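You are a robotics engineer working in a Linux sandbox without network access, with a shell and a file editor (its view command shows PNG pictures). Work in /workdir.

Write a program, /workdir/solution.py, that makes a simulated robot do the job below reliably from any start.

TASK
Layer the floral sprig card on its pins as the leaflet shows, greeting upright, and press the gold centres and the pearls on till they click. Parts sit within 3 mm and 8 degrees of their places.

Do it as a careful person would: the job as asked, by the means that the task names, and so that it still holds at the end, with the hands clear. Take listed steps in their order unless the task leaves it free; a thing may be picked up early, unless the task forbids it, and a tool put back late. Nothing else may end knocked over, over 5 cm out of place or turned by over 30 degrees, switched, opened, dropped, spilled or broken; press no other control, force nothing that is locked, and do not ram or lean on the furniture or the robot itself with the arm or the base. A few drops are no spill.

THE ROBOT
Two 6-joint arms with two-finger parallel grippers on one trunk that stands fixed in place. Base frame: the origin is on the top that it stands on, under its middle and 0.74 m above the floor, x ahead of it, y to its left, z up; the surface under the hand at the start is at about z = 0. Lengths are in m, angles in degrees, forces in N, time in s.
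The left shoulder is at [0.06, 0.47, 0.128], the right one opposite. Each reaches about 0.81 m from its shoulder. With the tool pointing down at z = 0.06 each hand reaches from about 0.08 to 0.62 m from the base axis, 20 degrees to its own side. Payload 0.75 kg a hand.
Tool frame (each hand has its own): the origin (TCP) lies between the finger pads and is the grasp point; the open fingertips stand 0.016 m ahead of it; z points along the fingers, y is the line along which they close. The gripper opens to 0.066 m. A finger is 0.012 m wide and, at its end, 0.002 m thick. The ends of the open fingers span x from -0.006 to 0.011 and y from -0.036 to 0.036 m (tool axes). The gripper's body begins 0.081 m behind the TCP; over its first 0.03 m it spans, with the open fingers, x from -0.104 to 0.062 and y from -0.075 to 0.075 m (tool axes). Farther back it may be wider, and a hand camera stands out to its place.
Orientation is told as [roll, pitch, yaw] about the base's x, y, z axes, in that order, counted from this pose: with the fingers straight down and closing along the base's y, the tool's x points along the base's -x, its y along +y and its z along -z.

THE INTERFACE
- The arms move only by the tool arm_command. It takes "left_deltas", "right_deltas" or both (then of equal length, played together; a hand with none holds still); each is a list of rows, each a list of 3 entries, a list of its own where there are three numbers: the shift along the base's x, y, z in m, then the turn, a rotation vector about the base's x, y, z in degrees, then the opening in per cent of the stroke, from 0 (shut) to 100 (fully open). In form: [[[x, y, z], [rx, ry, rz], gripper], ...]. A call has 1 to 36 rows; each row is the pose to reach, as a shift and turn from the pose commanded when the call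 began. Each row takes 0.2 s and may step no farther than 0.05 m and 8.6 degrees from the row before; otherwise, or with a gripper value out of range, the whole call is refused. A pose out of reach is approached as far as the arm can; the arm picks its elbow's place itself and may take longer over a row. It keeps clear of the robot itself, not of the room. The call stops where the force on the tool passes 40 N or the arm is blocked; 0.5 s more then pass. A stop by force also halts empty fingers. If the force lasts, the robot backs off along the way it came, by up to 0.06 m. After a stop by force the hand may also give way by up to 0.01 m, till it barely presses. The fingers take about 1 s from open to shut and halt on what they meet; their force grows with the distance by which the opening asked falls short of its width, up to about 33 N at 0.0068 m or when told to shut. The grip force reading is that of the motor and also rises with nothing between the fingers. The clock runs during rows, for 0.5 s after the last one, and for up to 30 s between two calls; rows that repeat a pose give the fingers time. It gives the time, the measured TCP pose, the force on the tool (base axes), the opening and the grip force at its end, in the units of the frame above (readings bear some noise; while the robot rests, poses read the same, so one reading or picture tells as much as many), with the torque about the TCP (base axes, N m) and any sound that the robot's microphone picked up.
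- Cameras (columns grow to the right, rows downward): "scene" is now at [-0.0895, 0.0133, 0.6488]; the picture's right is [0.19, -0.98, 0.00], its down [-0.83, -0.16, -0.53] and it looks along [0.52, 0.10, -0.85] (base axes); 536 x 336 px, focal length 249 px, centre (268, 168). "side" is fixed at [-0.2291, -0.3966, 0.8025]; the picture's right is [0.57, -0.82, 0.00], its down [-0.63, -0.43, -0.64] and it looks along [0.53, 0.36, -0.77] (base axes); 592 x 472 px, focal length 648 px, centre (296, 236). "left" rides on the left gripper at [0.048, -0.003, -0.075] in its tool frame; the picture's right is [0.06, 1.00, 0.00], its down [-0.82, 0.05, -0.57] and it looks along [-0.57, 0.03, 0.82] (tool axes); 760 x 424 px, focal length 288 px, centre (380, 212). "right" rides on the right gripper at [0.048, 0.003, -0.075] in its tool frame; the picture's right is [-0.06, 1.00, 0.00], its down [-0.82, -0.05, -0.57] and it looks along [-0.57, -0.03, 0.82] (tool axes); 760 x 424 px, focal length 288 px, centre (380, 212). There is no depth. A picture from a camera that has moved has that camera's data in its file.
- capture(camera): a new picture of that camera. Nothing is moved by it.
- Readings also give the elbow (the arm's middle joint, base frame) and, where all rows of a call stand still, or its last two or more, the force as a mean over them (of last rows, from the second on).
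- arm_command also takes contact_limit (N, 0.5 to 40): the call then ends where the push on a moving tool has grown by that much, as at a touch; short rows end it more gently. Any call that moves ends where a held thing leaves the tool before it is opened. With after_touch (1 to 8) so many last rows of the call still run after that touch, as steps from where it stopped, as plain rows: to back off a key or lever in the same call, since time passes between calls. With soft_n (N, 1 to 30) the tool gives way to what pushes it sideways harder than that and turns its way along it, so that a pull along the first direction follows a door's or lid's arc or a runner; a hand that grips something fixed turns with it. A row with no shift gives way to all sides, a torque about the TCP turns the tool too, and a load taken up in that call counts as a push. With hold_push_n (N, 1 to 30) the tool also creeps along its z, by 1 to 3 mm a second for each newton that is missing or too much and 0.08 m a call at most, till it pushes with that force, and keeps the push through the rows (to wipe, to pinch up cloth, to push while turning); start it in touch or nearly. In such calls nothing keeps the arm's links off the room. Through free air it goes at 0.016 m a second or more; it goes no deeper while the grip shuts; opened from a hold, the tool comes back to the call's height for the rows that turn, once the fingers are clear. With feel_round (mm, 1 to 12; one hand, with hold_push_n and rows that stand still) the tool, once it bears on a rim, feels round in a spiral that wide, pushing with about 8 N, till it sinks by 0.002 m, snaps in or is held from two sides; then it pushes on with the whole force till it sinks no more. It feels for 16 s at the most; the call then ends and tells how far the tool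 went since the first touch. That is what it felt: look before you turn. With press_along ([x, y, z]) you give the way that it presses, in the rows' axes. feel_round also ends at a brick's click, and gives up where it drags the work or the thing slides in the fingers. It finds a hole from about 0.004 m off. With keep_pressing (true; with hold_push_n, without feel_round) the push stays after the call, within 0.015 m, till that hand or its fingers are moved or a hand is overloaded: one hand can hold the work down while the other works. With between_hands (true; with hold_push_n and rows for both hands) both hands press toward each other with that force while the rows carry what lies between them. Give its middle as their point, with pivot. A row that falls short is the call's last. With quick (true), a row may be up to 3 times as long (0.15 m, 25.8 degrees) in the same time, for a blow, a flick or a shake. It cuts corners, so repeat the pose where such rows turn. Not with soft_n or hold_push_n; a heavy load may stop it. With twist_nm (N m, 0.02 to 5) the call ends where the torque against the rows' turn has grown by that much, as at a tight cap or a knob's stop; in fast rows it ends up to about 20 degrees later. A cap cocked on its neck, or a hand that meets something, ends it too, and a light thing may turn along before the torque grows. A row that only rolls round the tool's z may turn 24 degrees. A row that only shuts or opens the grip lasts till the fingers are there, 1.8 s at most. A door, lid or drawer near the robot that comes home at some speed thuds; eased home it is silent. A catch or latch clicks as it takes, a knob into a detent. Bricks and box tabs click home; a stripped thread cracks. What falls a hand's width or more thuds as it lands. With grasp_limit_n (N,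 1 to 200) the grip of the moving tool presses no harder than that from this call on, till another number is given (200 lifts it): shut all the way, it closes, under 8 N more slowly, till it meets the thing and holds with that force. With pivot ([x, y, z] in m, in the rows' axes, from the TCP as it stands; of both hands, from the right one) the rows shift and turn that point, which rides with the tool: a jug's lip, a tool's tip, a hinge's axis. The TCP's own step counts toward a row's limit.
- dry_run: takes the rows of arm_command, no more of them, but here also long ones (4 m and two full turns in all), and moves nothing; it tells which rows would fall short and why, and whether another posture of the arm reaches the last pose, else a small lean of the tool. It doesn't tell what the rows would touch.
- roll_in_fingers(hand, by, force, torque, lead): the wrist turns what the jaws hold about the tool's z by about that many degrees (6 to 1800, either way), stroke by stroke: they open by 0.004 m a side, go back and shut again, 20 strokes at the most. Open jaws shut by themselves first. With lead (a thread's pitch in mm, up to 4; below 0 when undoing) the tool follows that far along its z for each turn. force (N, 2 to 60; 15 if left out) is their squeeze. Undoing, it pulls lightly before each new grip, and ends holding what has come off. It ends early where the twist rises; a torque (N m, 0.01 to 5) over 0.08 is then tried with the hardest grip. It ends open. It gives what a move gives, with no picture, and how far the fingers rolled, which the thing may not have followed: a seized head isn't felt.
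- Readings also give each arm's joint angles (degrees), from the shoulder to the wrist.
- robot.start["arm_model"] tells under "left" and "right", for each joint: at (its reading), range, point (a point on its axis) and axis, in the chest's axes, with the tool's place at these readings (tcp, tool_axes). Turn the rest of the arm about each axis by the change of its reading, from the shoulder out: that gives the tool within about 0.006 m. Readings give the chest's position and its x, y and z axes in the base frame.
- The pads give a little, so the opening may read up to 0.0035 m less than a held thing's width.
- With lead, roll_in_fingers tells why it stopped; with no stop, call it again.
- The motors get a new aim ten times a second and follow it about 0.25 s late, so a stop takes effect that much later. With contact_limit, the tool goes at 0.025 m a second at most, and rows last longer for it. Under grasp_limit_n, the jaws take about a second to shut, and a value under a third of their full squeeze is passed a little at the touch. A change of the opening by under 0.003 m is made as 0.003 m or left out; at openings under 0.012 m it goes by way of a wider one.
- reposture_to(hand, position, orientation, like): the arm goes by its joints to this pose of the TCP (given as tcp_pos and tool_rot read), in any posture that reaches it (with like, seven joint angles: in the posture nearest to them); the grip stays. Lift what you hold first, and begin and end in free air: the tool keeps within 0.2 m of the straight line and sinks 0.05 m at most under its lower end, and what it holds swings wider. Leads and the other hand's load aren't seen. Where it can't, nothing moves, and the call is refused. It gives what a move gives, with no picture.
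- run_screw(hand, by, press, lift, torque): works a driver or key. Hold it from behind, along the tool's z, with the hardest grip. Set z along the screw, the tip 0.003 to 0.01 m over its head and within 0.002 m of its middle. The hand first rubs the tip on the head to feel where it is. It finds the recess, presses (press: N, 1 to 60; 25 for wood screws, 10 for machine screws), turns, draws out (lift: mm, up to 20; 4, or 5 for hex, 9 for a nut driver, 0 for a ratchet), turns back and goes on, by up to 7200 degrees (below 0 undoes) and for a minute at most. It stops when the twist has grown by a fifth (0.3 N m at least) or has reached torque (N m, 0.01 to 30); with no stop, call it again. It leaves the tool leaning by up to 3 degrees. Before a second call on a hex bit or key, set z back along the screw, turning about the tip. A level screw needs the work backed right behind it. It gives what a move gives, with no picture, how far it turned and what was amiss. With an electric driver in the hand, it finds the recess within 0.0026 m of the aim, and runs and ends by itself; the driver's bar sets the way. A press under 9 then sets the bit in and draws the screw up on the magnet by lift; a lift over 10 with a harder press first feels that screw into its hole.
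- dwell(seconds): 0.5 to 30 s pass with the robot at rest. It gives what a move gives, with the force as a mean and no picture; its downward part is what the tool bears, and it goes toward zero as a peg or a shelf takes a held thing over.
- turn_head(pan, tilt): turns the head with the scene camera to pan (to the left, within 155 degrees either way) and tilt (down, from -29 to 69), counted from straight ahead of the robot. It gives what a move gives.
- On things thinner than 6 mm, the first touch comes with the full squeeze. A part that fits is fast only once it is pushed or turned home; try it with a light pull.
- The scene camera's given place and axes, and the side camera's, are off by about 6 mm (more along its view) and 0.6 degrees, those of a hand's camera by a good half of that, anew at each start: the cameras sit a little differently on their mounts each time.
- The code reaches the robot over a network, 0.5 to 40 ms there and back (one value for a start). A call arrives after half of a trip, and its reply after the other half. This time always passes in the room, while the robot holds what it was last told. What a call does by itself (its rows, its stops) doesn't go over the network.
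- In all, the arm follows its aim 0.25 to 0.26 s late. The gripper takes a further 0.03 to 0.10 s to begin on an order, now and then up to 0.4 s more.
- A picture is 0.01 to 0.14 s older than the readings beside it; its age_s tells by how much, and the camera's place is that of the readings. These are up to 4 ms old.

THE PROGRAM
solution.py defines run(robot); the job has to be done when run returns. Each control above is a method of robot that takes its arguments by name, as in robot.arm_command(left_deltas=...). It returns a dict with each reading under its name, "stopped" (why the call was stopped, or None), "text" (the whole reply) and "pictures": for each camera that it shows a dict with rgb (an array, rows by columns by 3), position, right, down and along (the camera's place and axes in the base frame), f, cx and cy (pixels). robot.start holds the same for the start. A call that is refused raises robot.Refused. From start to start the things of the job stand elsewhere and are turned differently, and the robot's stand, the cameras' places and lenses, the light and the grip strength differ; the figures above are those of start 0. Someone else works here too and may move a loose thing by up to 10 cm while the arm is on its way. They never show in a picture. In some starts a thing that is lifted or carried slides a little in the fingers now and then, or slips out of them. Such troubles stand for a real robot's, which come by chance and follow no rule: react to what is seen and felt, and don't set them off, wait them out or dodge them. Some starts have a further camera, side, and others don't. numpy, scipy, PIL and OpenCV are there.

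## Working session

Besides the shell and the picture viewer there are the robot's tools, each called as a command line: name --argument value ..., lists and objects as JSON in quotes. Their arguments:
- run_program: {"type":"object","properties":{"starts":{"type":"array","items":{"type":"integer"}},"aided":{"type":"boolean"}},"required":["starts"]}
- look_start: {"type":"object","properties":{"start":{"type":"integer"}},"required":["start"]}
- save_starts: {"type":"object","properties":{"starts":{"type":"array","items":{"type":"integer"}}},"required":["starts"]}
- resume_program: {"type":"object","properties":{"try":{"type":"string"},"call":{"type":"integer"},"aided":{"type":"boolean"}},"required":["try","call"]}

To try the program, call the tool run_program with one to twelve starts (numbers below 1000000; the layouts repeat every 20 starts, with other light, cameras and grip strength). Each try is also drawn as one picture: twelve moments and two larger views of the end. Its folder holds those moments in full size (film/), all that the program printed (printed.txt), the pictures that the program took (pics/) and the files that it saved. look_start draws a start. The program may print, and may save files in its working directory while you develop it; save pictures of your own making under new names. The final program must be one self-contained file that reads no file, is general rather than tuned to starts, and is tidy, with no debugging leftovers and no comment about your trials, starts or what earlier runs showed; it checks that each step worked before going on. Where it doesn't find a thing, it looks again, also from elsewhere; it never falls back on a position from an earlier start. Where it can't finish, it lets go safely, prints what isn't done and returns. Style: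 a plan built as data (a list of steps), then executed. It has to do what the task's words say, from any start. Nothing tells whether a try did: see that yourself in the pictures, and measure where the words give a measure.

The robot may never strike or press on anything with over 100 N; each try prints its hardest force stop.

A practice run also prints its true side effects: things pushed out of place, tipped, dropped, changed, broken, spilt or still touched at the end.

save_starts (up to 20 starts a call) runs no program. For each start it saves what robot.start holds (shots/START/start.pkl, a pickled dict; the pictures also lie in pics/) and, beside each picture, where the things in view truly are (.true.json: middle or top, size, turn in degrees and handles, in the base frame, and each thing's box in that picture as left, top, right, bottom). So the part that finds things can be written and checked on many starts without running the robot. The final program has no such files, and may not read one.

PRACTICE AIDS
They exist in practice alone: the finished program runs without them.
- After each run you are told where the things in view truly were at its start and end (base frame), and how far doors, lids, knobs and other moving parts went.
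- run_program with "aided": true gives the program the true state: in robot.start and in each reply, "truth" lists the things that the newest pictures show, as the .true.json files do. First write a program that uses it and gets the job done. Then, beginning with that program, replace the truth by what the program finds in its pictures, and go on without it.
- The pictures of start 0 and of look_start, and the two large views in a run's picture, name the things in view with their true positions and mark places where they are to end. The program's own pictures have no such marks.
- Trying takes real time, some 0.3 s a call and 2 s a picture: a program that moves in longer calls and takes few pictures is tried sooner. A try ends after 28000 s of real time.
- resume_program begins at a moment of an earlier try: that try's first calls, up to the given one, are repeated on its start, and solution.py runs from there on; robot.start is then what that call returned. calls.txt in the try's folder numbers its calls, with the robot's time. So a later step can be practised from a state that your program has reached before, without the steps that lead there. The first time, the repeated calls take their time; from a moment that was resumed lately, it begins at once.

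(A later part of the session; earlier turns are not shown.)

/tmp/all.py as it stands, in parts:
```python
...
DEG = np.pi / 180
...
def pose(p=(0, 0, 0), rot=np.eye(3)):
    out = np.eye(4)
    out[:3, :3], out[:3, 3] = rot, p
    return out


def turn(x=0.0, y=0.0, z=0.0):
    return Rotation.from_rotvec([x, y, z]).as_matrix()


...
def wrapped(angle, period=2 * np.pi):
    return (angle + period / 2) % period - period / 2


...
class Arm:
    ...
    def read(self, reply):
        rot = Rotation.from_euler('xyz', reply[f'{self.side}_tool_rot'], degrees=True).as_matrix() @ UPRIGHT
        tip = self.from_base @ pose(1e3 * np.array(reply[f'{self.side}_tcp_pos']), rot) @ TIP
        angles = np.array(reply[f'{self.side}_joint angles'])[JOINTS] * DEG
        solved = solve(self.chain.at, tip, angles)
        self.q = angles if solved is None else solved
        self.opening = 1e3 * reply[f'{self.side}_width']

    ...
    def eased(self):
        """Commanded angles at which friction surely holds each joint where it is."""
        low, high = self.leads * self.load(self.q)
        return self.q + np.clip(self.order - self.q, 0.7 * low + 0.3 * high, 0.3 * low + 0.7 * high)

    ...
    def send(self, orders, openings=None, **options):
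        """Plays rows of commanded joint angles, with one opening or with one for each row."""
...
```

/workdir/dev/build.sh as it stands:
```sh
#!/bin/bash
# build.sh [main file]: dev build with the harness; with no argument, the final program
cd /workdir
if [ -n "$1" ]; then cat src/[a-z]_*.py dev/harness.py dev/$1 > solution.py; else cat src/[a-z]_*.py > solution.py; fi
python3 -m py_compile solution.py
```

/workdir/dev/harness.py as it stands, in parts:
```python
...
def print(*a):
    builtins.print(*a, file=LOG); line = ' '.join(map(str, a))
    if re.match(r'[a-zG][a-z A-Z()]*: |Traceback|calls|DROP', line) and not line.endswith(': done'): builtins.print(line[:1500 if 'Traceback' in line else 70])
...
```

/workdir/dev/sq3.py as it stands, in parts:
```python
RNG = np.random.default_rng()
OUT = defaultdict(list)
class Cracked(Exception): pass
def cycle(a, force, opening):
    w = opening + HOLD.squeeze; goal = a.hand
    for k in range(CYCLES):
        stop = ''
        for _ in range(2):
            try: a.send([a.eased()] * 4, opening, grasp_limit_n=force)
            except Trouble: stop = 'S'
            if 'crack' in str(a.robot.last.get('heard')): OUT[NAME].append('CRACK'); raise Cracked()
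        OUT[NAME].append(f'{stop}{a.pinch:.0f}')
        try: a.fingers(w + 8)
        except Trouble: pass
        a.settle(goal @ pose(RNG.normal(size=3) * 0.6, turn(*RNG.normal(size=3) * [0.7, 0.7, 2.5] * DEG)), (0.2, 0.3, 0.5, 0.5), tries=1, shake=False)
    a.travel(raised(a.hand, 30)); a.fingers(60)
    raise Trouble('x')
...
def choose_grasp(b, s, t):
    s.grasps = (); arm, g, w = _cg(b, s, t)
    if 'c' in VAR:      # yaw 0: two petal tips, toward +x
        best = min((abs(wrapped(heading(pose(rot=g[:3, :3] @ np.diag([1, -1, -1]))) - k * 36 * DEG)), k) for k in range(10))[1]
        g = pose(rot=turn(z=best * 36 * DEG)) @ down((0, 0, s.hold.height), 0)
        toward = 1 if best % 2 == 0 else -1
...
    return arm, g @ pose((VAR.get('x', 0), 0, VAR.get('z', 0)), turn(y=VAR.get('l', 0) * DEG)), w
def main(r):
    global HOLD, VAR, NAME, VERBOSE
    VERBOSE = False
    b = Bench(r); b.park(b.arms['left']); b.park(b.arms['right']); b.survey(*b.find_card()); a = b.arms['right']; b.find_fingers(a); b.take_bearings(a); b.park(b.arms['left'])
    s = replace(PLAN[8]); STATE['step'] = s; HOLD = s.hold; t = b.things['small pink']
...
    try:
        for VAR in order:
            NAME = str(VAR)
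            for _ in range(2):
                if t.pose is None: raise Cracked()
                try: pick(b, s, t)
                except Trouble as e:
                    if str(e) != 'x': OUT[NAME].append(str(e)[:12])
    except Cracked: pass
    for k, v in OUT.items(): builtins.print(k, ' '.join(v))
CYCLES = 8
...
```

run_program --starts '[37,53,40,41]'

```text
start 37: the program ran to its end; ended at 32 s after 22 calls; force stops 0; side effects: sprig pink small broken; sprig pink small is still touched; picture: runs/042_start37/film.png
truly, at the start (base frame, m): inked panel middle [0.198, 0.22, 0.024], turned -90.0 degrees; sprig stem middle [0.325, 0.223, 0.023], turned -90.0 degrees; leaf pair middle [0.343, -0.305, 0.022], turned -90.0 degrees; large pink blossom middle [0.255, -0.227, 0.026], turned -90.0 degrees; small pink blossom middle [0.167, -0.156, 0.025], turned -90.0 degrees; leaf pair middle [0.255, -0.305, 0.022], turned -90.0 degrees; large orange blossom middle [0.167, -0.227, 0.026], turned -90.0 degrees; small orange blossom middle [0.343, -0.156, 0.025], turned -90.0 degrees; leaf pair middle [0.167, -0.305, 0.022], turned -90.0 degrees; large yellow blossom middle [0.343, -0.227, 0.026], turned -90.0 degrees; small yellow blossom middle [0.255, -0.156, 0.025], turned -90.0 degrees; greeting banner middle [0.366, -0.01, 0.025], turned -90.0 degrees; gold flower centre middle [0.31, 0.09, 0.016], turned -90.0 degrees; gold flower centre middle [0.38, -0.086, 0.016], turned -4.0 degrees; gold flower centre middle [0.384, 0.116, 0.016], turned 64.0 degrees; white pearl middle [0.364, 0.061, 0.015], turned -107.0 degrees
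truly, at the end (base frame, m): inked panel middle [0.198, 0.22, 0.024], turned -90.0 degrees; sprig stem middle [0.325, 0.223, 0.023], turned -90.0 degrees; leaf pair middle [0.343, -0.305, 0.022], turned -90.0 degrees; large pink blossom middle [0.255, -0.227, 0.026], turned -90.0 degrees; small pink blossom middle [0.167, -0.156, 0.025], turned -90.0 degrees; leaf pair middle [0.255, -0.305, 0.022], turned -90.0 degrees; large orange blossom middle [0.167, -0.227, 0.026], turned -90.0 degrees; small orange blossom middle [0.343, -0.156, 0.025], turned -90.0 degrees; leaf pair middle [0.167, -0.305, 0.022], turned -90.0 degrees; large yellow blossom middle [0.343, -0.227, 0.026], turned -90.0 degrees; small yellow blossom middle [0.255, -0.156, 0.025], turned -90.0 degrees; greeting banner middle [0.366, -0.01, 0.025], turned -90.0 degrees; gold flower centre middle [0.31, 0.09, 0.016], turned -90.0 degrees; gold flower centre middle [0.38, -0.086, 0.016], turned -4.0 degrees; gold flower centre middle [0.384, 0.116, 0.016], turned 64.0 degrees; white pearl middle [0.364, 0.061, 0.015], turned -107.0 degrees
{'c': 0} CRACK
calls 22 pics 6 real 29 cpu 2

start 53: the program ran to its end; ended at 30 s after 23 calls; force stops 0; side effects: sprig pink small broken; picture: runs/042_start53/film.png
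truly, at the start (base frame, m): inked panel middle [0.198, 0.22, 0.024], turned -90.0 degrees; sprig stem middle [0.325, 0.223, 0.023], turned -90.0 degrees; leaf pair middle [0.343, -0.305, 0.022], turned -90.0 degrees; large pink blossom middle [0.255, -0.227, 0.026], turned -90.0 degrees; small pink blossom middle [0.167, -0.156, 0.025], turned -90.0 degrees; leaf pair middle [0.255, -0.305, 0.022], turned -90.0 degrees; large orange blossom middle [0.167, -0.227, 0.026], turned -90.0 degrees; small orange blossom middle [0.343, -0.156, 0.025], turned -90.0 degrees; leaf pair middle [0.167, -0.305, 0.022], turned -90.0 degrees; large yellow blossom middle [0.343, -0.227, 0.026], turned -90.0 degrees; small yellow blossom middle [0.255, -0.156, 0.025], turned -90.0 degrees; greeting banner middle [0.366, -0.01, 0.025], turned -90.0 degrees; gold flower centre middle [0.31, 0.09, 0.016], turned -90.0 degrees; gold flower centre middle [0.367, -0.088, 0.016], turned 81.0 degrees; gold flower centre middle [0.31, -0.01, 0.016], turned -90.0 degrees; white pearl middle [0.386, -0.18, 0.015], turned 102.0 degrees
truly, at the end (base frame, m): inked panel middle [0.198, 0.22, 0.024], turned -90.0 degrees; sprig stem middle [0.325, 0.223, 0.023], turned -90.0 degrees; leaf pair middle [0.343, -0.305, 0.022], turned -90.0 degrees; large pink blossom middle [0.255, -0.227, 0.026], turned -90.0 degrees; small pink blossom middle [0.167, -0.157, 0.025], turned -90.0 degrees; leaf pair middle [0.255, -0.305, 0.022], turned -90.0 degrees; large orange blossom middle [0.167, -0.227, 0.026], turned -90.0 degrees; small orange blossom middle [0.343, -0.156, 0.025], turned -90.0 degrees; leaf pair middle [0.167, -0.305, 0.022], turned -90.0 degrees; large yellow blossom middle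 [0.343, -0.227, 0.026], turned -90.0 degrees; small yellow blossom middle [0.255, -0.156, 0.025], turned -90.0 degrees; greeting banner middle [0.366, -0.01, 0.025], turned -90.0 degrees; gold flower centre middle [0.31, 0.09, 0.016], turned -90.0 degrees; gold flower centre middle [0.367, -0.088, 0.016], turned 81.0 degrees; gold flower centre middle [0.31, -0.01, 0.016], turned -90.0 degrees; white pearl middle [0.386, -0.18, 0.015], turned 102.0 degrees
{'z': -3} CRACK
calls 23 pics 6 real 29 cpu 2

start 40: the program ran to its end; ended at 343 s after 278 calls; force stops 0; side effects: sprig pink small broken; picture: runs/042_start40/film.png
truly, at the start (base frame, m): inked panel middle [0.198, 0.22, 0.024], turned -90.0 degrees; sprig stem middle [0.325, 0.223, 0.023], turned -90.0 degrees; leaf pair middle [0.343, -0.305, 0.022], turned -90.0 degrees; large pink blossom middle [0.255, -0.227, 0.026], turned -90.0 degrees; small pink blossom middle [0.167, -0.156, 0.025], turned -90.0 degrees; leaf pair middle [0.255, -0.305, 0.022], turned -90.0 degrees; large orange blossom middle [0.167, -0.227, 0.026], turned -90.0 degrees; small orange blossom middle [0.343, -0.156, 0.025], turned -90.0 degrees; leaf pair middle [0.167, -0.305, 0.022], turned -90.0 degrees; large yellow blossom middle [0.343, -0.227, 0.026], turned -90.0 degrees; small yellow blossom middle [0.255, -0.156, 0.025], turned -90.0 degrees; greeting banner middle [0.366, -0.01, 0.025], turned -90.0 degrees; gold flower centre middle [0.355, -0.097, 0.016], turned 70.0 degrees; gold flower centre middle [0.387, -0.114, 0.016], turned -179.0 degrees; gold flower centre middle [0.31, -0.01, 0.016], turned -90.0 degrees; white pearl middle [0.38, 0.124, 0.015], turned 123.0 degrees
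truly, at the end (base frame, m): inked panel middle [0.198, 0.22, 0.024], turned -90.0 degrees; sprig stem middle [0.325, 0.223, 0.023], turned -90.0 degrees; leaf pair middle [0.343, -0.305, 0.022], turned -90.0 degrees; large pink blossom middle [0.255, -0.227, 0.026], turned -90.0 degrees; small pink blossom middle [0.167, -0.156, 0.025], turned -56.0 degrees; leaf pair middle [0.255, -0.305, 0.022], turned -90.0 degrees; large orange blossom middle [0.167, -0.227, 0.026], turned -90.0 degrees; small orange blossom middle [0.343, -0.156, 0.025], turned -90.0 degrees; leaf pair middle [0.167, -0.305, 0.022], turned -90.0 degrees; large yellow blossom middle [0.343, -0.227, 0.026], turned -90.0 degrees; small yellow blossom middle [0.255, -0.156, 0.025], turned -90.0 degrees; greeting banner middle [0.366, -0.01, 0.025], turned -90.0 degrees; gold flower centre middle [0.355, -0.097, 0.016], turned 70.0 degrees; gold flower centre middle [0.387, -0.114, 0.016], turned -179.0 degrees; gold flower centre middle [0.31, -0.01, 0.016], turned -90.0 degrees; white pearl middle [0.38, 0.124, 0.015], turned 123.0 degrees
{'z': -3} 6 0 5 6 5 5 6 6 0 0 5 5 5 6 5 6 6 6 5 5
{'c': 0} 6 5 6 6 6 5 5 5 S5 1 5 6 6 6 5 6 6 6 4 5
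{'l': 18} 6 5 5 5 5 5 6 5 6 5 6 6 6 CRACK
calls 278 pics 16 real 503 cpu 5

start 41: the program ran to its end; ended at 134 s after 102 calls; force stops 0; side effects: sprig pink small broken; sprig pink small is still touched; picture: runs/042_start41/film.png
truly, at the start (base frame, m): inked panel middle [0.198, 0.22, 0.024], turned -90.0 degrees; sprig stem middle [0.325, 0.223, 0.023], turned -90.0 degrees; leaf pair middle [0.343, -0.305, 0.022], turned -90.0 degrees; large pink blossom middle [0.255, -0.227, 0.026], turned -90.0 degrees; small pink blossom middle [0.167, -0.156, 0.025], turned -90.0 degrees; leaf pair middle [0.255, -0.305, 0.022], turned -90.0 degrees; large orange blossom middle [0.167, -0.227, 0.026], turned -90.0 degrees; small orange blossom middle [0.343, -0.156, 0.025], turned -90.0 degrees; leaf pair middle [0.167, -0.305, 0.022], turned -90.0 degrees; large yellow blossom middle [0.343, -0.227, 0.026], turned -90.0 degrees; small yellow blossom middle [0.255, -0.156, 0.025], turned -90.0 degrees; greeting banner middle [0.366, -0.01, 0.025], turned -90.0 degrees; gold flower centre middle [0.385, 0.162, 0.016], turned 162.0 degrees; gold flower centre middle [0.31, 0.04, 0.016], turned -90.0 degrees; gold flower centre middle [0.31, -0.01, 0.016], turned -90.0 degrees; white pearl middle [0.31, -0.06, 0.015], turned -90.0 degrees
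truly, at the end (base frame, m): inked panel middle [0.198, 0.22, 0.024], turned -90.0 degrees; sprig stem middle [0.325, 0.223, 0.023], turned -90.0 degrees; leaf pair middle [0.343, -0.305, 0.022], turned -90.0 degrees; large pink blossom middle [0.255, -0.227, 0.026], turned -90.0 degrees; small pink blossom middle [0.168, -0.155, 0.026], turned -99.0 degrees; leaf pair middle [0.255, -0.305, 0.022], turned -90.0 degrees; large orange blossom middle [0.167, -0.227, 0.026], turned -90.0 degrees; small orange blossom middle [0.343, -0.156, 0.025], turned -90.0 degrees; leaf pair middle [0.167, -0.305, 0.022], turned -90.0 degrees; large yellow blossom middle [0.343, -0.227, 0.026], turned -90.0 degrees; small yellow blossom middle [0.255, -0.156, 0.025], turned -90.0 degrees; greeting banner middle [0.366, -0.01, 0.025], turned -90.0 degrees; gold flower centre middle [0.385, 0.162, 0.016], turned 162.0 degrees; gold flower centre middle [0.31, 0.04, 0.016], turned -90.0 degrees; gold flower centre middle [0.31, -0.01, 0.016], turned -90.0 degrees; white pearl middle [0.31, -0.06, 0.015], turned -90.0 degrees
{'c': 5} 4 4 S3 0 0 4 3 4 S2 S3 4 4 4 5 4 4 4 3 CRACK
calls 102 pics 8 real 188 cpu 3
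```

```bash
cd /workdir; grep -h -B2 "crack" runs/042_*/log.txt | cut -c1-170; python3 - <<'EOF'
f='/workdir/dev/sq3.py'; s=open(f).read()
s=s.replace("g = g @ pose((toward * VAR['c'], 0, 0)); w = 32","g = g @ pose((toward * VAR['c'], 0, 0)); w = 32 if VAR['c'] > -5 else 25.4; OUT[NAME].append('<>'[toward > 0])")
s=s.replace("order = [VARS[k] for k in RNG.permutation(len(VARS))] + [{}] * 2","order = VARS")
s=s.replace("VARS = [{'c': 5}, {'c': 0}, {'z': -3}, {'z': 4}, {'l': 18}]","VARS = [{'c': -11}, {'c': -11.5}, {'c': -10.5}]")
s=s.replace("CYCLES = 10","CYCLES = 8")
open(f,'w').write(s)
EOF
dev/build.sh sq3.py
```

```text
   examine small pink True 61 65 moved [0. 0. 0.] to [145.1 -40.9  21. ] [ 0.  0. -0.]
   examine large orange True 79 85 moved [1.2 4.5 0. ] to [216.3 -40.8  21. ] [ 0. -0. -0.]
   call 22 ['heard: crack', 'stopped in row 4 (right hand): the held thing left the tool; the commanded pose is now the measured one']
--
 grasp small pink right at [144.  -41.5  21. ] yaw -26 lean 0 width 31.4
   examine small pink True 60 65 moved [ 0.6  0.2 -0. ] to [144.8 -41.3  21. ] [ 0.   0.  31.9]
   call 278 ['heard: crack', 'stopped in row 2 (right hand): the held thing left the tool; the commanded pose is now the measured one']
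--
 grasp small pink right at [145.2 -40.7  21. ] yaw -18 lean 0 width 31.4
   examine small pink True 59 65 moved [-0.1 -0.1 -0. ] to [145.1 -41.   21. ] [ 0.  -0.  -0.5]
   call 102 ['heard: crack', 'stopped in row 4 (right hand): the held thing left the tool; the commanded pose is now the measured one']
--
   examine small pink True 63 65 moved [1.  1.4 0. ] to [145.1 -41.   21. ] [-0.  0.  0.]
   examine small pink True 63 65 moved [0. 0. 0.] to [145.2 -41.   21. ] [-0.  0.  0.]
   call 23 ['heard: crack', 'stopped in row 4 (right hand): the held thing left the tool; the commanded pose is now the measured one']
```

run_program --starts '[37,53]'

```text
start 37: the program ran to its end; ended at 34 s after 23 calls; force stops 0; side effects: sprig pink small broken; picture: runs/043_start37/film.png
truly, at the start (base frame, m): inked panel middle [0.198, 0.22, 0.024], turned -90.0 degrees; sprig stem middle [0.325, 0.223, 0.023], turned -90.0 degrees; leaf pair middle [0.343, -0.305, 0.022], turned -90.0 degrees; large pink blossom middle [0.255, -0.227, 0.026], turned -90.0 degrees; small pink blossom middle [0.167, -0.156, 0.025], turned -90.0 degrees; leaf pair middle [0.255, -0.305, 0.022], turned -90.0 degrees; large orange blossom middle [0.167, -0.227, 0.026], turned -90.0 degrees; small orange blossom middle [0.343, -0.156, 0.025], turned -90.0 degrees; leaf pair middle [0.167, -0.305, 0.022], turned -90.0 degrees; large yellow blossom middle [0.343, -0.227, 0.026], turned -90.0 degrees; small yellow blossom middle [0.255, -0.156, 0.025], turned -90.0 degrees; greeting banner middle [0.366, -0.01, 0.025], turned -90.0 degrees; gold flower centre middle [0.31, 0.09, 0.016], turned -90.0 degrees; gold flower centre middle [0.38, -0.086, 0.016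], turned -4.0 degrees; gold flower centre middle [0.384, 0.116, 0.016], turned 64.0 degrees; white pearl middle [0.364, 0.061, 0.015], turned -107.0 degrees
truly, at the end (base frame, m): inked panel middle [0.198, 0.22, 0.024], turned -90.0 degrees; sprig stem middle [0.325, 0.223, 0.023], turned -90.0 degrees; leaf pair middle [0.343, -0.305, 0.022], turned -90.0 degrees; large pink blossom middle [0.255, -0.227, 0.026], turned -90.0 degrees; small pink blossom middle [0.166, -0.156, 0.025], turned -87.0 degrees; leaf pair middle [0.255, -0.305, 0.022], turned -90.0 degrees; large orange blossom middle [0.167, -0.227, 0.026], turned -90.0 degrees; small orange blossom middle [0.343, -0.156, 0.025], turned -90.0 degrees; leaf pair middle [0.167, -0.305, 0.022], turned -90.0 degrees; large yellow blossom middle [0.343, -0.227, 0.026], turned -90.0 degrees; small yellow blossom middle [0.255, -0.156, 0.025], turned -90.0 degrees; greeting banner middle [0.366, -0.01, 0.025], turned -90.0 degrees; gold flower centre middle [0.31, 0.09, 0.016], turned -90.0 degrees; gold flower centre middle [0.38, -0.086, 0.016], turned -4.0 degrees; gold flower centre middle [0.384, 0.116, 0.016], turned 64.0 degrees; white pearl middle [0.364, 0.061, 0.015], turned -107.0 degrees
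{'c': -11} > CRACK
calls 23 pics 6 real 29 cpu 3

start 53: the program ran to its end; ended at 34 s after 26 calls; force stops 0; side effects: sprig pink small broken; picture: runs/043_start53/film.png
truly, at the start (base frame, m): inked panel middle [0.198, 0.22, 0.024], turned -90.0 degrees; sprig stem middle [0.325, 0.223, 0.023], turned -90.0 degrees; leaf pair middle [0.343, -0.305, 0.022], turned -90.0 degrees; large pink blossom middle [0.255, -0.227, 0.026], turned -90.0 degrees; small pink blossom middle [0.167, -0.156, 0.025], turned -90.0 degrees; leaf pair middle [0.255, -0.305, 0.022], turned -90.0 degrees; large orange blossom middle [0.167, -0.227, 0.026], turned -90.0 degrees; small orange blossom middle [0.343, -0.156, 0.025], turned -90.0 degrees; leaf pair middle [0.167, -0.305, 0.022], turned -90.0 degrees; large yellow blossom middle [0.343, -0.227, 0.026], turned -90.0 degrees; small yellow blossom middle [0.255, -0.156, 0.025], turned -90.0 degrees; greeting banner middle [0.366, -0.01, 0.025], turned -90.0 degrees; gold flower centre middle [0.31, 0.09, 0.016], turned -90.0 degrees; gold flower centre middle [0.367, -0.088, 0.016], turned 81.0 degrees; gold flower centre middle [0.31, -0.01, 0.016], turned -90.0 degrees; white pearl middle [0.386, -0.18, 0.015], turned 102.0 degrees
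truly, at the end (base frame, m): inked panel middle [0.198, 0.22, 0.024], turned -90.0 degrees; sprig stem middle [0.325, 0.223, 0.023], turned -90.0 degrees; leaf pair middle [0.343, -0.305, 0.022], turned -90.0 degrees; large pink blossom middle [0.255, -0.227, 0.026], turned -90.0 degrees; small pink blossom middle [0.167, -0.156, 0.025], turned -90.0 degrees; leaf pair middle [0.255, -0.305, 0.022], turned -90.0 degrees; large orange blossom middle [0.167, -0.227, 0.026], turned -90.0 degrees; small orange blossom middle [0.343, -0.156, 0.025], turned -90.0 degrees; leaf pair middle [0.167, -0.305, 0.022], turned -90.0 degrees; large yellow blossom middle [0.343, -0.227, 0.026], turned -90.0 degrees; small yellow blossom middle [0.255, -0.156, 0.025], turned -90.0 degrees; greeting banner middle [0.366, -0.01, 0.025], turned -90.0 degrees; gold flower centre middle [0.31, 0.09, 0.016], turned -90.0 degrees; gold flower centre middle [0.367, -0.088, 0.016], turned 81.0 degrees; gold flower centre middle [0.31, -0.01, 0.016], turned -90.0 degrees; white pearl middle [0.386, -0.18, 0.015], turned 102.0 degrees
{'c': -11} > 5 CRACK
calls 26 pics 6 real 32 cpu 3
```

```bash
cd /workdir; cat > /tmp/g.py <<'EOF'
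import glob,re
for f in sorted(glob.glob('runs/03[08]_*/log.txt')+glob.glob('runs/028_*/log.txt')):
    cur='panel'; out={}; ev=''
    for l in open(f):
        m=re.match(r' grasp (\w+ ?\w*) (left|right)',l)
        if m: cur=m[1]+m[2][0]; ev=''
        if 'left the tool' in l: ev+='S'
        if 'crack' in l: ev+='!'
        m=re.match(r'  squeezed .* opening ([\d.]+) pinch ([\d.]+)',l)
        if m: out.setdefault(cur,f'{ev}{m[1]}/{float(m[2]):.0f}'); ev=''
    def g(k): return next((n[-1]+v for n,v in out.items() if n.startswith(k)),'-')
    print(f[5:16],*(f'{g(k):12s}' for k in('panel','large pink','large orange','large yellow','small pink','small orange','small yellow','centre')))
EOF
python3 /tmp/g.py
```

```text
030_start37 l1.1/23      rS38.4/1     rS32.1/2     r29.6/9      rS!27.9/0    -            -            -           
030_start38 l0.9/33      rS38.4/1     rS32.4/0     r30.0/8      r29.1/4      r24.9/7      r22.2/7      l12.3/18    
030_start39 l0.8/32      rS38.4/1     rS32.5/1     r30.2/9      r28.7/6      r25.3/8      r22.2/8      l12.2/18    
030_start40 l0.8/33      rS37.4/1     rS32.3/2     r29.8/9      r28.4/6      r24.8/8      r21.8/9      r12.0/18    
030_start41 l0.9/23      rS38.1/1     rS31.9/1     r30.1/8      r28.8/4      r25.4/4      r22.3/6      l11.8/18    
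030_start42 l0.8/33      rS37.8/1     rS32.5/1     r30.2/9      l29.1/4      r25.2/8      r22.1/8      l11.8/19    
030_start43 l0.9/31      rS38.2/17    rS31.4/1     r29.9/10     r28.5/6      r24.8/8      r21.8/11     l12.1/17    
030_start44 l0.7/25      rS38.5/1     rS32.0/2     r29.9/9      r28.8/5      r24.8/7      r22.0/8      r12.2/19    
030_start45 l1.3/17      rS37.5/1     rS32.1/1     r30.0/7      r28.6/5      r25.1/6      r22.0/7      l11.9/17    
030_start46 l0.9/33      rS37.5/1     rS31.9/1     r29.8/9      r28.2/6      r24.8/7      r21.7/9      l12.1/18    
030_start47 l0.8/32      rS38.1/1     rS32.6/1     r30.2/9      l28.7/6      r25.3/7      r22.2/8      l12.1/18    
030_start48 l1.1/16      -            -            -            -            -            -            -           
038_start49 l1.1/22      rS38.4/1     rS32.2/1     r30.2/9      r28.8/5      r25.2/8      r22.1/8      l11.8/18    
038_start50 l0.8/33      rS37.3/1     -            -            -            -            -            -           
038_start51 l0.7/33      rS37.4/1     r32.2/2      r30.0/10     r28.6/7      r25.0/8      r22.1/10     l12.0/18    
038_start52 l0.8/34      rS38.0/1     rS32.8/0     r30.2/8      r28.6/5      r25.0/7      r22.1/8      l12.0/18    
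038_start53 l0.7/33      rS37.6/1     rS33.0/1     r29.7/9      rS!27.4/0    -            -            -           
038_start54 l1.0/17      rS37.7/0     rS32.0/1     r29.9/10     r28.9/4      r24.8/9      r22.1/10     r12.2/18    
038_start55 l1.0/19      rS38.2/1     rS32.5/1     r30.0/8      r29.0/3      r25.0/7      r22.0/8      l12.0/19    
038_start56 l0.8/33      r38.6/1      rS32.6/1     r30.2/8      r28.6/5      r25.3/7      r22.2/8      r12.2/18    
038_start57 l0.9/28      rS37.7/1     rS32.4/2     r30.2/10     r28.8/6      r25.2/8      r22.1/9      l11.8/16    
038_start62 l0.7/33      rS38.5/2     rS32.2/2     r29.7/10     r28.3/6      r24.8/9      r22.0/9      l11.9/19    
038_start64 l0.7/33      rS37.7/1     rS32.6/1     r30.0/9      r28.5/5      r24.8/8      r21.8/9      r12.2/19    
038_start67 l1.0/26      rS37.4/1     rS32.0/2     r29.9/8      r28.8/5      r25.2/6      r21.8/8      l12.1/16    
```

```bash
cd /workdir; python3 - <<'EOF'
f='/workdir/dev/sq3.py'; s=open(f).read()
a=s.index("        for _ in range(2):\n            try: a.send"); b=s.index("        OUT[NAME].append(f'{stop}")
s=s[:a]+"""        for i, (f, d) in enumerate(VAR['p']):
            try: a.send([a.eased()] * 4, w - d, grasp_limit_n=f)
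            except Trouble: stop = 'S'
            if 'crack' in str(a.robot.last.get('heard')): OUT[NAME].append(f'CRACK{i}'); raise Cracked()
"""+s[b:]
s=s.replace("OUT[NAME].append(f'{stop}{a.pinch:.0f}')","OUT[NAME].append(f'{stop}{a.pinch:.0f}')")
s=s[:s.index('CYCLES = ')]+"CYCLES = 12\nVARS = [{'p': [(6, 3.5)] * 3}, {'p': [(200, -1), (200, 2.8)]}, {'p': [(12, 3.5)] * 2}]\n"
open(f,'w').write(s)
EOF
dev/build.sh sq3.py
```

```text
(no output)
```

run_program --starts '[37,53]'

```text
start 37: the program ran to its end; ended at 51 s after 38 calls; force stops 0; side effects: sprig pink small broken; picture: runs/044_start37/film.png
truly, at the start (base frame, m): inked panel middle [0.198, 0.22, 0.024], turned -90.0 degrees; sprig stem middle [0.325, 0.223, 0.023], turned -90.0 degrees; leaf pair middle [0.343, -0.305, 0.022], turned -90.0 degrees; large pink blossom middle [0.255, -0.227, 0.026], turned -90.0 degrees; small pink blossom middle [0.167, -0.156, 0.025], turned -90.0 degrees; leaf pair middle [0.255, -0.305, 0.022], turned -90.0 degrees; large orange blossom middle [0.167, -0.227, 0.026], turned -90.0 degrees; small orange blossom middle [0.343, -0.156, 0.025], turned -90.0 degrees; leaf pair middle [0.167, -0.305, 0.022], turned -90.0 degrees; large yellow blossom middle [0.343, -0.227, 0.026], turned -90.0 degrees; small yellow blossom middle [0.255, -0.156, 0.025], turned -90.0 degrees; greeting banner middle [0.366, -0.01, 0.025], turned -90.0 degrees; gold flower centre middle [0.31, 0.09, 0.016], turned -90.0 degrees; gold flower centre middle [0.38, -0.086, 0.016], turned -4.0 degrees; gold flower centre middle [0.384, 0.116, 0.016], turned 64.0 degrees; white pearl middle [0.364, 0.061, 0.015], turned -107.0 degrees
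truly, at the end (base frame, m): inked panel middle [0.198, 0.22, 0.024], turned -90.0 degrees; sprig stem middle [0.325, 0.223, 0.023], turned -90.0 degrees; leaf pair middle [0.343, -0.305, 0.022], turned -90.0 degrees; large pink blossom middle [0.255, -0.227, 0.026], turned -90.0 degrees; small pink blossom middle [0.166, -0.156, 0.025], turned -88.0 degrees; leaf pair middle [0.255, -0.305, 0.022], turned -90.0 degrees; large orange blossom middle [0.167, -0.227, 0.026], turned -90.0 degrees; small orange blossom middle [0.343, -0.156, 0.025], turned -90.0 degrees; leaf pair middle [0.167, -0.305, 0.022], turned -90.0 degrees; large yellow blossom middle [0.343, -0.227, 0.026], turned -90.0 degrees; small yellow blossom middle [0.255, -0.156, 0.025], turned -90.0 degrees; greeting banner middle [0.366, -0.01, 0.025], turned -90.0 degrees; gold flower centre middle [0.31, 0.09, 0.016], turned -90.0 degrees; gold flower centre middle [0.38, -0.086, 0.016], turned -4.0 degrees; gold flower centre middle [0.384, 0.116, 0.016], turned 64.0 degrees; white pearl middle [0.364, 0.061, 0.015], turned -107.0 degrees
{'p': [(6, 3.5), (6, 3.5), (6, 3.5)]} 5 4 4 CRACK1
calls 38 pics 6 real 54 cpu 3

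start 53: the program ran to its end; ended at 88 s after 67 calls; force stops 0; side effects: sprig pink small broken; picture: runs/044_start53/film.png
truly, at the start (base frame, m): inked panel middle [0.198, 0.22, 0.024], turned -90.0 degrees; sprig stem middle [0.325, 0.223, 0.023], turned -90.0 degrees; leaf pair middle [0.343, -0.305, 0.022], turned -90.0 degrees; large pink blossom middle [0.255, -0.227, 0.026], turned -90.0 degrees; small pink blossom middle [0.167, -0.156, 0.025], turned -90.0 degrees; leaf pair middle [0.255, -0.305, 0.022], turned -90.0 degrees; large orange blossom middle [0.167, -0.227, 0.026], turned -90.0 degrees; small orange blossom middle [0.343, -0.156, 0.025], turned -90.0 degrees; leaf pair middle [0.167, -0.305, 0.022], turned -90.0 degrees; large yellow blossom middle [0.343, -0.227, 0.026], turned -90.0 degrees; small yellow blossom middle [0.255, -0.156, 0.025], turned -90.0 degrees; greeting banner middle [0.366, -0.01, 0.025], turned -90.0 degrees; gold flower centre middle [0.31, 0.09, 0.016], turned -90.0 degrees; gold flower centre middle [0.367, -0.088, 0.016], turned 81.0 degrees; gold flower centre middle [0.31, -0.01, 0.016], turned -90.0 degrees; white pearl middle [0.386, -0.18, 0.015], turned 102.0 degrees
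truly, at the end (base frame, m): inked panel middle [0.198, 0.22, 0.024], turned -90.0 degrees; sprig stem middle [0.325, 0.223, 0.023], turned -90.0 degrees; leaf pair middle [0.343, -0.305, 0.022], turned -90.0 degrees; large pink blossom middle [0.255, -0.227, 0.026], turned -90.0 degrees; small pink blossom middle [0.167, -0.157, 0.025], turned -87.0 degrees; leaf pair middle [0.255, -0.305, 0.022], turned -90.0 degrees; large orange blossom middle [0.167, -0.227, 0.026], turned -90.0 degrees; small orange blossom middle [0.343, -0.156, 0.025], turned -90.0 degrees; leaf pair middle [0.167, -0.305, 0.022], turned -90.0 degrees; large yellow blossom middle [0.343, -0.227, 0.026], turned -90.0 degrees; small yellow blossom middle [0.255, -0.156, 0.025], turned -90.0 degrees; greeting banner middle [0.366, -0.01, 0.025], turned -90.0 degrees; gold flower centre middle [0.31, 0.09, 0.016], turned -90.0 degrees; gold flower centre middle [0.367, -0.088, 0.016], turned 81.0 degrees; gold flower centre middle [0.31, -0.01, 0.016], turned -90.0 degrees; white pearl middle [0.386, -0.18, 0.015], turned 102.0 degrees
{'p': [(6, 3.5), (6, 3.5), (6, 3.5)]} 4 S4 4 0 0 3 4 3 4 CRACK1
calls 67 pics 6 real 120 cpu 3
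```

```bash
cd /workdir; python3 - <<'EOF'
f='/workdir/dev/sq3.py'; s=open(f).read()
s=s.replace("enumerate(VAR['p'])","enumerate(VAR.get('p', [(12, 3.5)] * 2))")
s=s.replace("    return arm, g @ pose((VAR.get('x', 0), 0, VAR.get('z', 0)), turn(y=VAR.get('l', 0) * DEG)), w",
"""    tip = 1 if abs(wrapped(np.arctan2(g[1, 1], g[0, 1]), 72 * DEG)) < 18 * DEG else -1
    OUT[NAME].append('-+'[tip > 0])
    g = g @ pose((0, 0, -5), turn(x=tip * VAR.get('r', 0) * DEG)) @ pose((0, 0, 5))
    return arm, g @ pose((VAR.get('x', 0), 0, VAR.get('z', 0)), turn(y=VAR.get('l', 0) * DEG)), w""")
s=s[:s.index('CYCLES = ')]+"CYCLES = 10\nVARS = [{'r': 7}, {'r': 6.9}, {'r': -7}, {'z': 4}]\n"
open(f,'w').write(s)
EOF
dev/build.sh sq3.py
```

```text
(no output)
```

run_program --starts '[37,53]'

```text
start 37: the program ran to its end; ended at 29 s after 21 calls; force stops 0; side effects: sprig pink small broken; sprig pink small is still touched; picture: runs/045_start37/film.png
truly, at the start (base frame, m): inked panel middle [0.198, 0.22, 0.024], turned -90.0 degrees; sprig stem middle [0.325, 0.223, 0.023], turned -90.0 degrees; leaf pair middle [0.343, -0.305, 0.022], turned -90.0 degrees; large pink blossom middle [0.255, -0.227, 0.026], turned -90.0 degrees; small pink blossom middle [0.167, -0.156, 0.025], turned -90.0 degrees; leaf pair middle [0.255, -0.305, 0.022], turned -90.0 degrees; large orange blossom middle [0.167, -0.227, 0.026], turned -90.0 degrees; small orange blossom middle [0.343, -0.156, 0.025], turned -90.0 degrees; leaf pair middle [0.167, -0.305, 0.022], turned -90.0 degrees; large yellow blossom middle [0.343, -0.227, 0.026], turned -90.0 degrees; small yellow blossom middle [0.255, -0.156, 0.025], turned -90.0 degrees; greeting banner middle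 [0.366, -0.01, 0.025], turned -90.0 degrees; gold flower centre middle [0.31, 0.09, 0.016], turned -90.0 degrees; gold flower centre middle [0.38, -0.086, 0.016], turned -4.0 degrees; gold flower centre middle [0.384, 0.116, 0.016], turned 64.0 degrees; white pearl middle [0.364, 0.061, 0.015], turned -107.0 degrees
truly, at the end (base frame, m): inked panel middle [0.198, 0.22, 0.024], turned -90.0 degrees; sprig stem middle [0.325, 0.223, 0.023], turned -90.0 degrees; leaf pair middle [0.343, -0.305, 0.022], turned -90.0 degrees; large pink blossom middle [0.255, -0.227, 0.026], turned -90.0 degrees; small pink blossom middle [0.167, -0.156, 0.025], turned -90.0 degrees; leaf pair middle [0.255, -0.305, 0.022], turned -90.0 degrees; large orange blossom middle [0.167, -0.227, 0.026], turned -90.0 degrees; small orange blossom middle [0.343, -0.156, 0.025], turned -90.0 degrees; leaf pair middle [0.167, -0.305, 0.022], turned -90.0 degrees; large yellow blossom middle [0.343, -0.227, 0.026], turned -90.0 degrees; small yellow blossom middle [0.255, -0.156, 0.025], turned -90.0 degrees; greeting banner middle [0.366, -0.01, 0.025], turned -90.0 degrees; gold flower centre middle [0.31, 0.09, 0.016], turned -90.0 degrees; gold flower centre middle [0.38, -0.086, 0.016], turned -4.0 degrees; gold flower centre middle [0.384, 0.116, 0.016], turned 64.0 degrees; white pearl middle [0.364, 0.061, 0.015], turned -107.0 degrees
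{'r': 7} + CRACK0
calls 21 pics 6 real 24 cpu 2

start 53: the program ran to its end; ended at 33 s after 26 calls; force stops 0; side effects: sprig pink small broken; sprig pink small is still touched; picture: runs/045_start53/film.png
truly, at the start (base frame, m): inked panel middle [0.198, 0.22, 0.024], turned -90.0 degrees; sprig stem middle [0.325, 0.223, 0.023], turned -90.0 degrees; leaf pair middle [0.343, -0.305, 0.022], turned -90.0 degrees; large pink blossom middle [0.255, -0.227, 0.026], turned -90.0 degrees; small pink blossom middle [0.167, -0.156, 0.025], turned -90.0 degrees; leaf pair middle [0.255, -0.305, 0.022], turned -90.0 degrees; large orange blossom middle [0.167, -0.227, 0.026], turned -90.0 degrees; small orange blossom middle [0.343, -0.156, 0.025], turned -90.0 degrees; leaf pair middle [0.167, -0.305, 0.022], turned -90.0 degrees; large yellow blossom middle [0.343, -0.227, 0.026], turned -90.0 degrees; small yellow blossom middle [0.255, -0.156, 0.025], turned -90.0 degrees; greeting banner middle [0.366, -0.01, 0.025], turned -90.0 degrees; gold flower centre middle [0.31, 0.09, 0.016], turned -90.0 degrees; gold flower centre middle [0.367, -0.088, 0.016], turned 81.0 degrees; gold flower centre middle [0.31, -0.01, 0.016], turned -90.0 degrees; white pearl middle [0.386, -0.18, 0.015], turned 102.0 degrees
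truly, at the end (base frame, m): inked panel middle [0.198, 0.22, 0.024], turned -90.0 degrees; sprig stem middle [0.325, 0.223, 0.023], turned -90.0 degrees; leaf pair middle [0.343, -0.305, 0.022], turned -90.0 degrees; large pink blossom middle [0.255, -0.227, 0.026], turned -90.0 degrees; small pink blossom middle [0.167, -0.156, 0.025], turned -90.0 degrees; leaf pair middle [0.255, -0.305, 0.022], turned -90.0 degrees; large orange blossom middle [0.167, -0.227, 0.026], turned -90.0 degrees; small orange blossom middle [0.343, -0.156, 0.025], turned -90.0 degrees; leaf pair middle [0.167, -0.305, 0.022], turned -90.0 degrees; large yellow blossom middle [0.343, -0.227, 0.026], turned -90.0 degrees; small yellow blossom middle [0.255, -0.156, 0.025], turned -90.0 degrees; greeting banner middle [0.366, -0.01, 0.025], turned -90.0 degrees; gold flower centre middle [0.31, 0.09, 0.016], turned -90.0 degrees; gold flower centre middle [0.367, -0.088, 0.016], turned 81.0 degrees; gold flower centre middle [0.31, -0.01, 0.016], turned -90.0 degrees; white pearl middle [0.386, -0.18, 0.015], turned 102.0 degrees
{'r': 7} - 5 CRACK1
calls 26 pics 6 real 30 cpu 2
```

```bash
cd /workdir; python3 - <<'EOF'
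f='/workdir/dev/sq3.py'; s=open(f).read()
s=s.replace("OUT[NAME].append(f'{stop}{a.pinch:.0f}')","OUT[NAME].append(f'{stop}{peak:.0f}/{a.pinch:.0f}/{w - a.opening:.1f}')")
s=s.replace("        stop = ''\n","        stop = ''; peak = 0\n")
s=s.replace("            except Trouble: stop = 'S'\n","            except Trouble: stop = 'S'\n            peak = max(peak, a.pinch)\n")
s=s.replace("NAME = str(VAR)","NAME = VAR['n']")
s=s[:s.index('CYCLES = ')]+"CYCLES = 12\nVARS = [{'n': 'g1', 'p': [(200, -3.5)] + [(1, 2)] * 2}] * 2\n"
open(f,'w').write(s)
EOF
dev/build.sh sq3.py
```

```text
(no output)
```

run_program --starts '[37,53]'

```text
start 37: the program ran to its end; ended at 227 s after 183 calls; force stops 0; side effects: sprig pink small broken; picture: runs/046_start37/film.png
truly, at the start (base frame, m): inked panel middle [0.198, 0.22, 0.024], turned -90.0 degrees; sprig stem middle [0.325, 0.223, 0.023], turned -90.0 degrees; leaf pair middle [0.343, -0.305, 0.022], turned -90.0 degrees; large pink blossom middle [0.255, -0.227, 0.026], turned -90.0 degrees; small pink blossom middle [0.167, -0.156, 0.025], turned -90.0 degrees; leaf pair middle [0.255, -0.305, 0.022], turned -90.0 degrees; large orange blossom middle [0.167, -0.227, 0.026], turned -90.0 degrees; small orange blossom middle [0.343, -0.156, 0.025], turned -90.0 degrees; leaf pair middle [0.167, -0.305, 0.022], turned -90.0 degrees; large yellow blossom middle [0.343, -0.227, 0.026], turned -90.0 degrees; small yellow blossom middle [0.255, -0.156, 0.025], turned -90.0 degrees; greeting banner middle [0.366, -0.01, 0.025], turned -90.0 degrees; gold flower centre middle [0.31, 0.09, 0.016], turned -90.0 degrees; gold flower centre middle [0.38, -0.086, 0.016], turned -4.0 degrees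; gold flower centre middle [0.384, 0.116, 0.016], turned 64.0 degrees; white pearl middle [0.364, 0.061, 0.015], turned -107.0 degrees
truly, at the end (base frame, m): inked panel middle [0.198, 0.22, 0.024], turned -90.0 degrees; sprig stem middle [0.325, 0.223, 0.023], turned -90.0 degrees; leaf pair middle [0.343, -0.305, 0.022], turned -90.0 degrees; large pink blossom middle [0.255, -0.227, 0.026], turned -90.0 degrees; small pink blossom middle [0.167, -0.156, 0.025], turned -93.0 degrees; leaf pair middle [0.255, -0.305, 0.022], turned -90.0 degrees; large orange blossom middle [0.167, -0.227, 0.026], turned -90.0 degrees; small orange blossom middle [0.343, -0.156, 0.025], turned -90.0 degrees; leaf pair middle [0.167, -0.305, 0.022], turned -90.0 degrees; large yellow blossom middle [0.343, -0.227, 0.026], turned -90.0 degrees; small yellow blossom middle [0.255, -0.156, 0.025], turned -90.0 degrees; greeting banner middle [0.366, -0.01, 0.025], turned -90.0 degrees; gold flower centre middle [0.31, 0.09, 0.016], turned -90.0 degrees; gold flower centre middle [0.38, -0.086, 0.016], turned -4.0 degrees; gold flower centre middle [0.384, 0.116, 0.016], turned 64.0 degrees; white pearl middle [0.364, 0.061, 0.015], turned -107.0 degrees
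g1 + 2/1/1.2 S0/0/1.8 0/0/3.7 0/0/3.7 1/1/3.3 2/1/2.8 2/1/3.1 1/1/2.8 1/1/3.3 1/1/3.3 1/0/2.8 1/1/3.3 + 1/0/2.6 1/1/3.3 0/0/2.0 2/2/3.3 1/1/2.8 1/1/3.3 1/1/2.8 1/1/3.3 0/0/2.8 1/0/3.3 1/1/2.8 2/2/3.3 - 2/2/2.4 2/2/2.6 2/2/2.8 2/2/3.1 CRACK1
calls 183 pics 10 real 266 cpu 3

start 53: the program ran to its end; ended at 116 s after 91 calls; force stops 0; side effects: sprig pink small broken; picture: runs/046_start53/film.png
truly, at the start (base frame, m): inked panel middle [0.198, 0.22, 0.024], turned -90.0 degrees; sprig stem middle [0.325, 0.223, 0.023], turned -90.0 degrees; leaf pair middle [0.343, -0.305, 0.022], turned -90.0 degrees; large pink blossom middle [0.255, -0.227, 0.026], turned -90.0 degrees; small pink blossom middle [0.167, -0.156, 0.025], turned -90.0 degrees; leaf pair middle [0.255, -0.305, 0.022], turned -90.0 degrees; large orange blossom middle [0.167, -0.227, 0.026], turned -90.0 degrees; small orange blossom middle [0.343, -0.156, 0.025], turned -90.0 degrees; leaf pair middle [0.167, -0.305, 0.022], turned -90.0 degrees; large yellow blossom middle [0.343, -0.227, 0.026], turned -90.0 degrees; small yellow blossom middle [0.255, -0.156, 0.025], turned -90.0 degrees; greeting banner middle [0.366, -0.01, 0.025], turned -90.0 degrees; gold flower centre middle [0.31, 0.09, 0.016], turned -90.0 degrees; gold flower centre middle [0.367, -0.088, 0.016], turned 81.0 degrees; gold flower centre middle [0.31, -0.01, 0.016], turned -90.0 degrees; white pearl middle [0.386, -0.18, 0.015], turned 102.0 degrees
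truly, at the end (base frame, m): inked panel middle [0.198, 0.22, 0.024], turned -90.0 degrees; sprig stem middle [0.325, 0.223, 0.023], turned -90.0 degrees; leaf pair middle [0.343, -0.305, 0.022], turned -90.0 degrees; large pink blossom middle [0.255, -0.227, 0.026], turned -90.0 degrees; small pink blossom middle [0.167, -0.155, 0.025], turned -105.0 degrees; leaf pair middle [0.255, -0.305, 0.022], turned -90.0 degrees; large orange blossom middle [0.167, -0.227, 0.026], turned -90.0 degrees; small orange blossom middle [0.343, -0.156, 0.025], turned -90.0 degrees; leaf pair middle [0.167, -0.305, 0.022], turned -90.0 degrees; large yellow blossom middle [0.343, -0.227, 0.026], turned -90.0 degrees; small yellow blossom middle [0.255, -0.156, 0.025], turned -90.0 degrees; greeting banner middle [0.366, -0.01, 0.025], turned -90.0 degrees; gold flower centre middle [0.31, 0.09, 0.016], turned -90.0 degrees; gold flower centre middle [0.367, -0.088, 0.016], turned 81.0 degrees; gold flower centre middle [0.31, -0.01, 0.016], turned -90.0 degrees; white pearl middle [0.386, -0.18, 0.015], turned 102.0 degrees
g1 - S3/3/2.4 0/0/3.3 0/0/3.3 S4/4/2.4 1/1/3.0 2/2/0.7 1/1/0.4 2/2/1.0 2/2/0.4 1/0/-0.0 1/1/-0.0 1/1/0.7 - CRACK1
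calls 91 pics 8 real 150 cpu 2
```

```bash
cd /workdir; python3 - <<'EOF'
f='/workdir/dev/sq3.py'; s=open(f).read()
s=s.replace("OUT[NAME].append(f'{stop}{peak:.0f}/{a.pinch:.0f}/{w - a.opening:.1f}')","OUT[NAME].append(f'{stop}{w - a.opening:.0f}')")
s=s[:s.index('CYCLES = ')]+"CYCLES = 10\nVARS = [{'n': 'g', 'p': [(200, -3.5)] + [(2, 2.5)] * 2}] * 2\n"
open(f,'w').write(s)
EOF
dev/build.sh sq3.py
```

```text
(no output)
```

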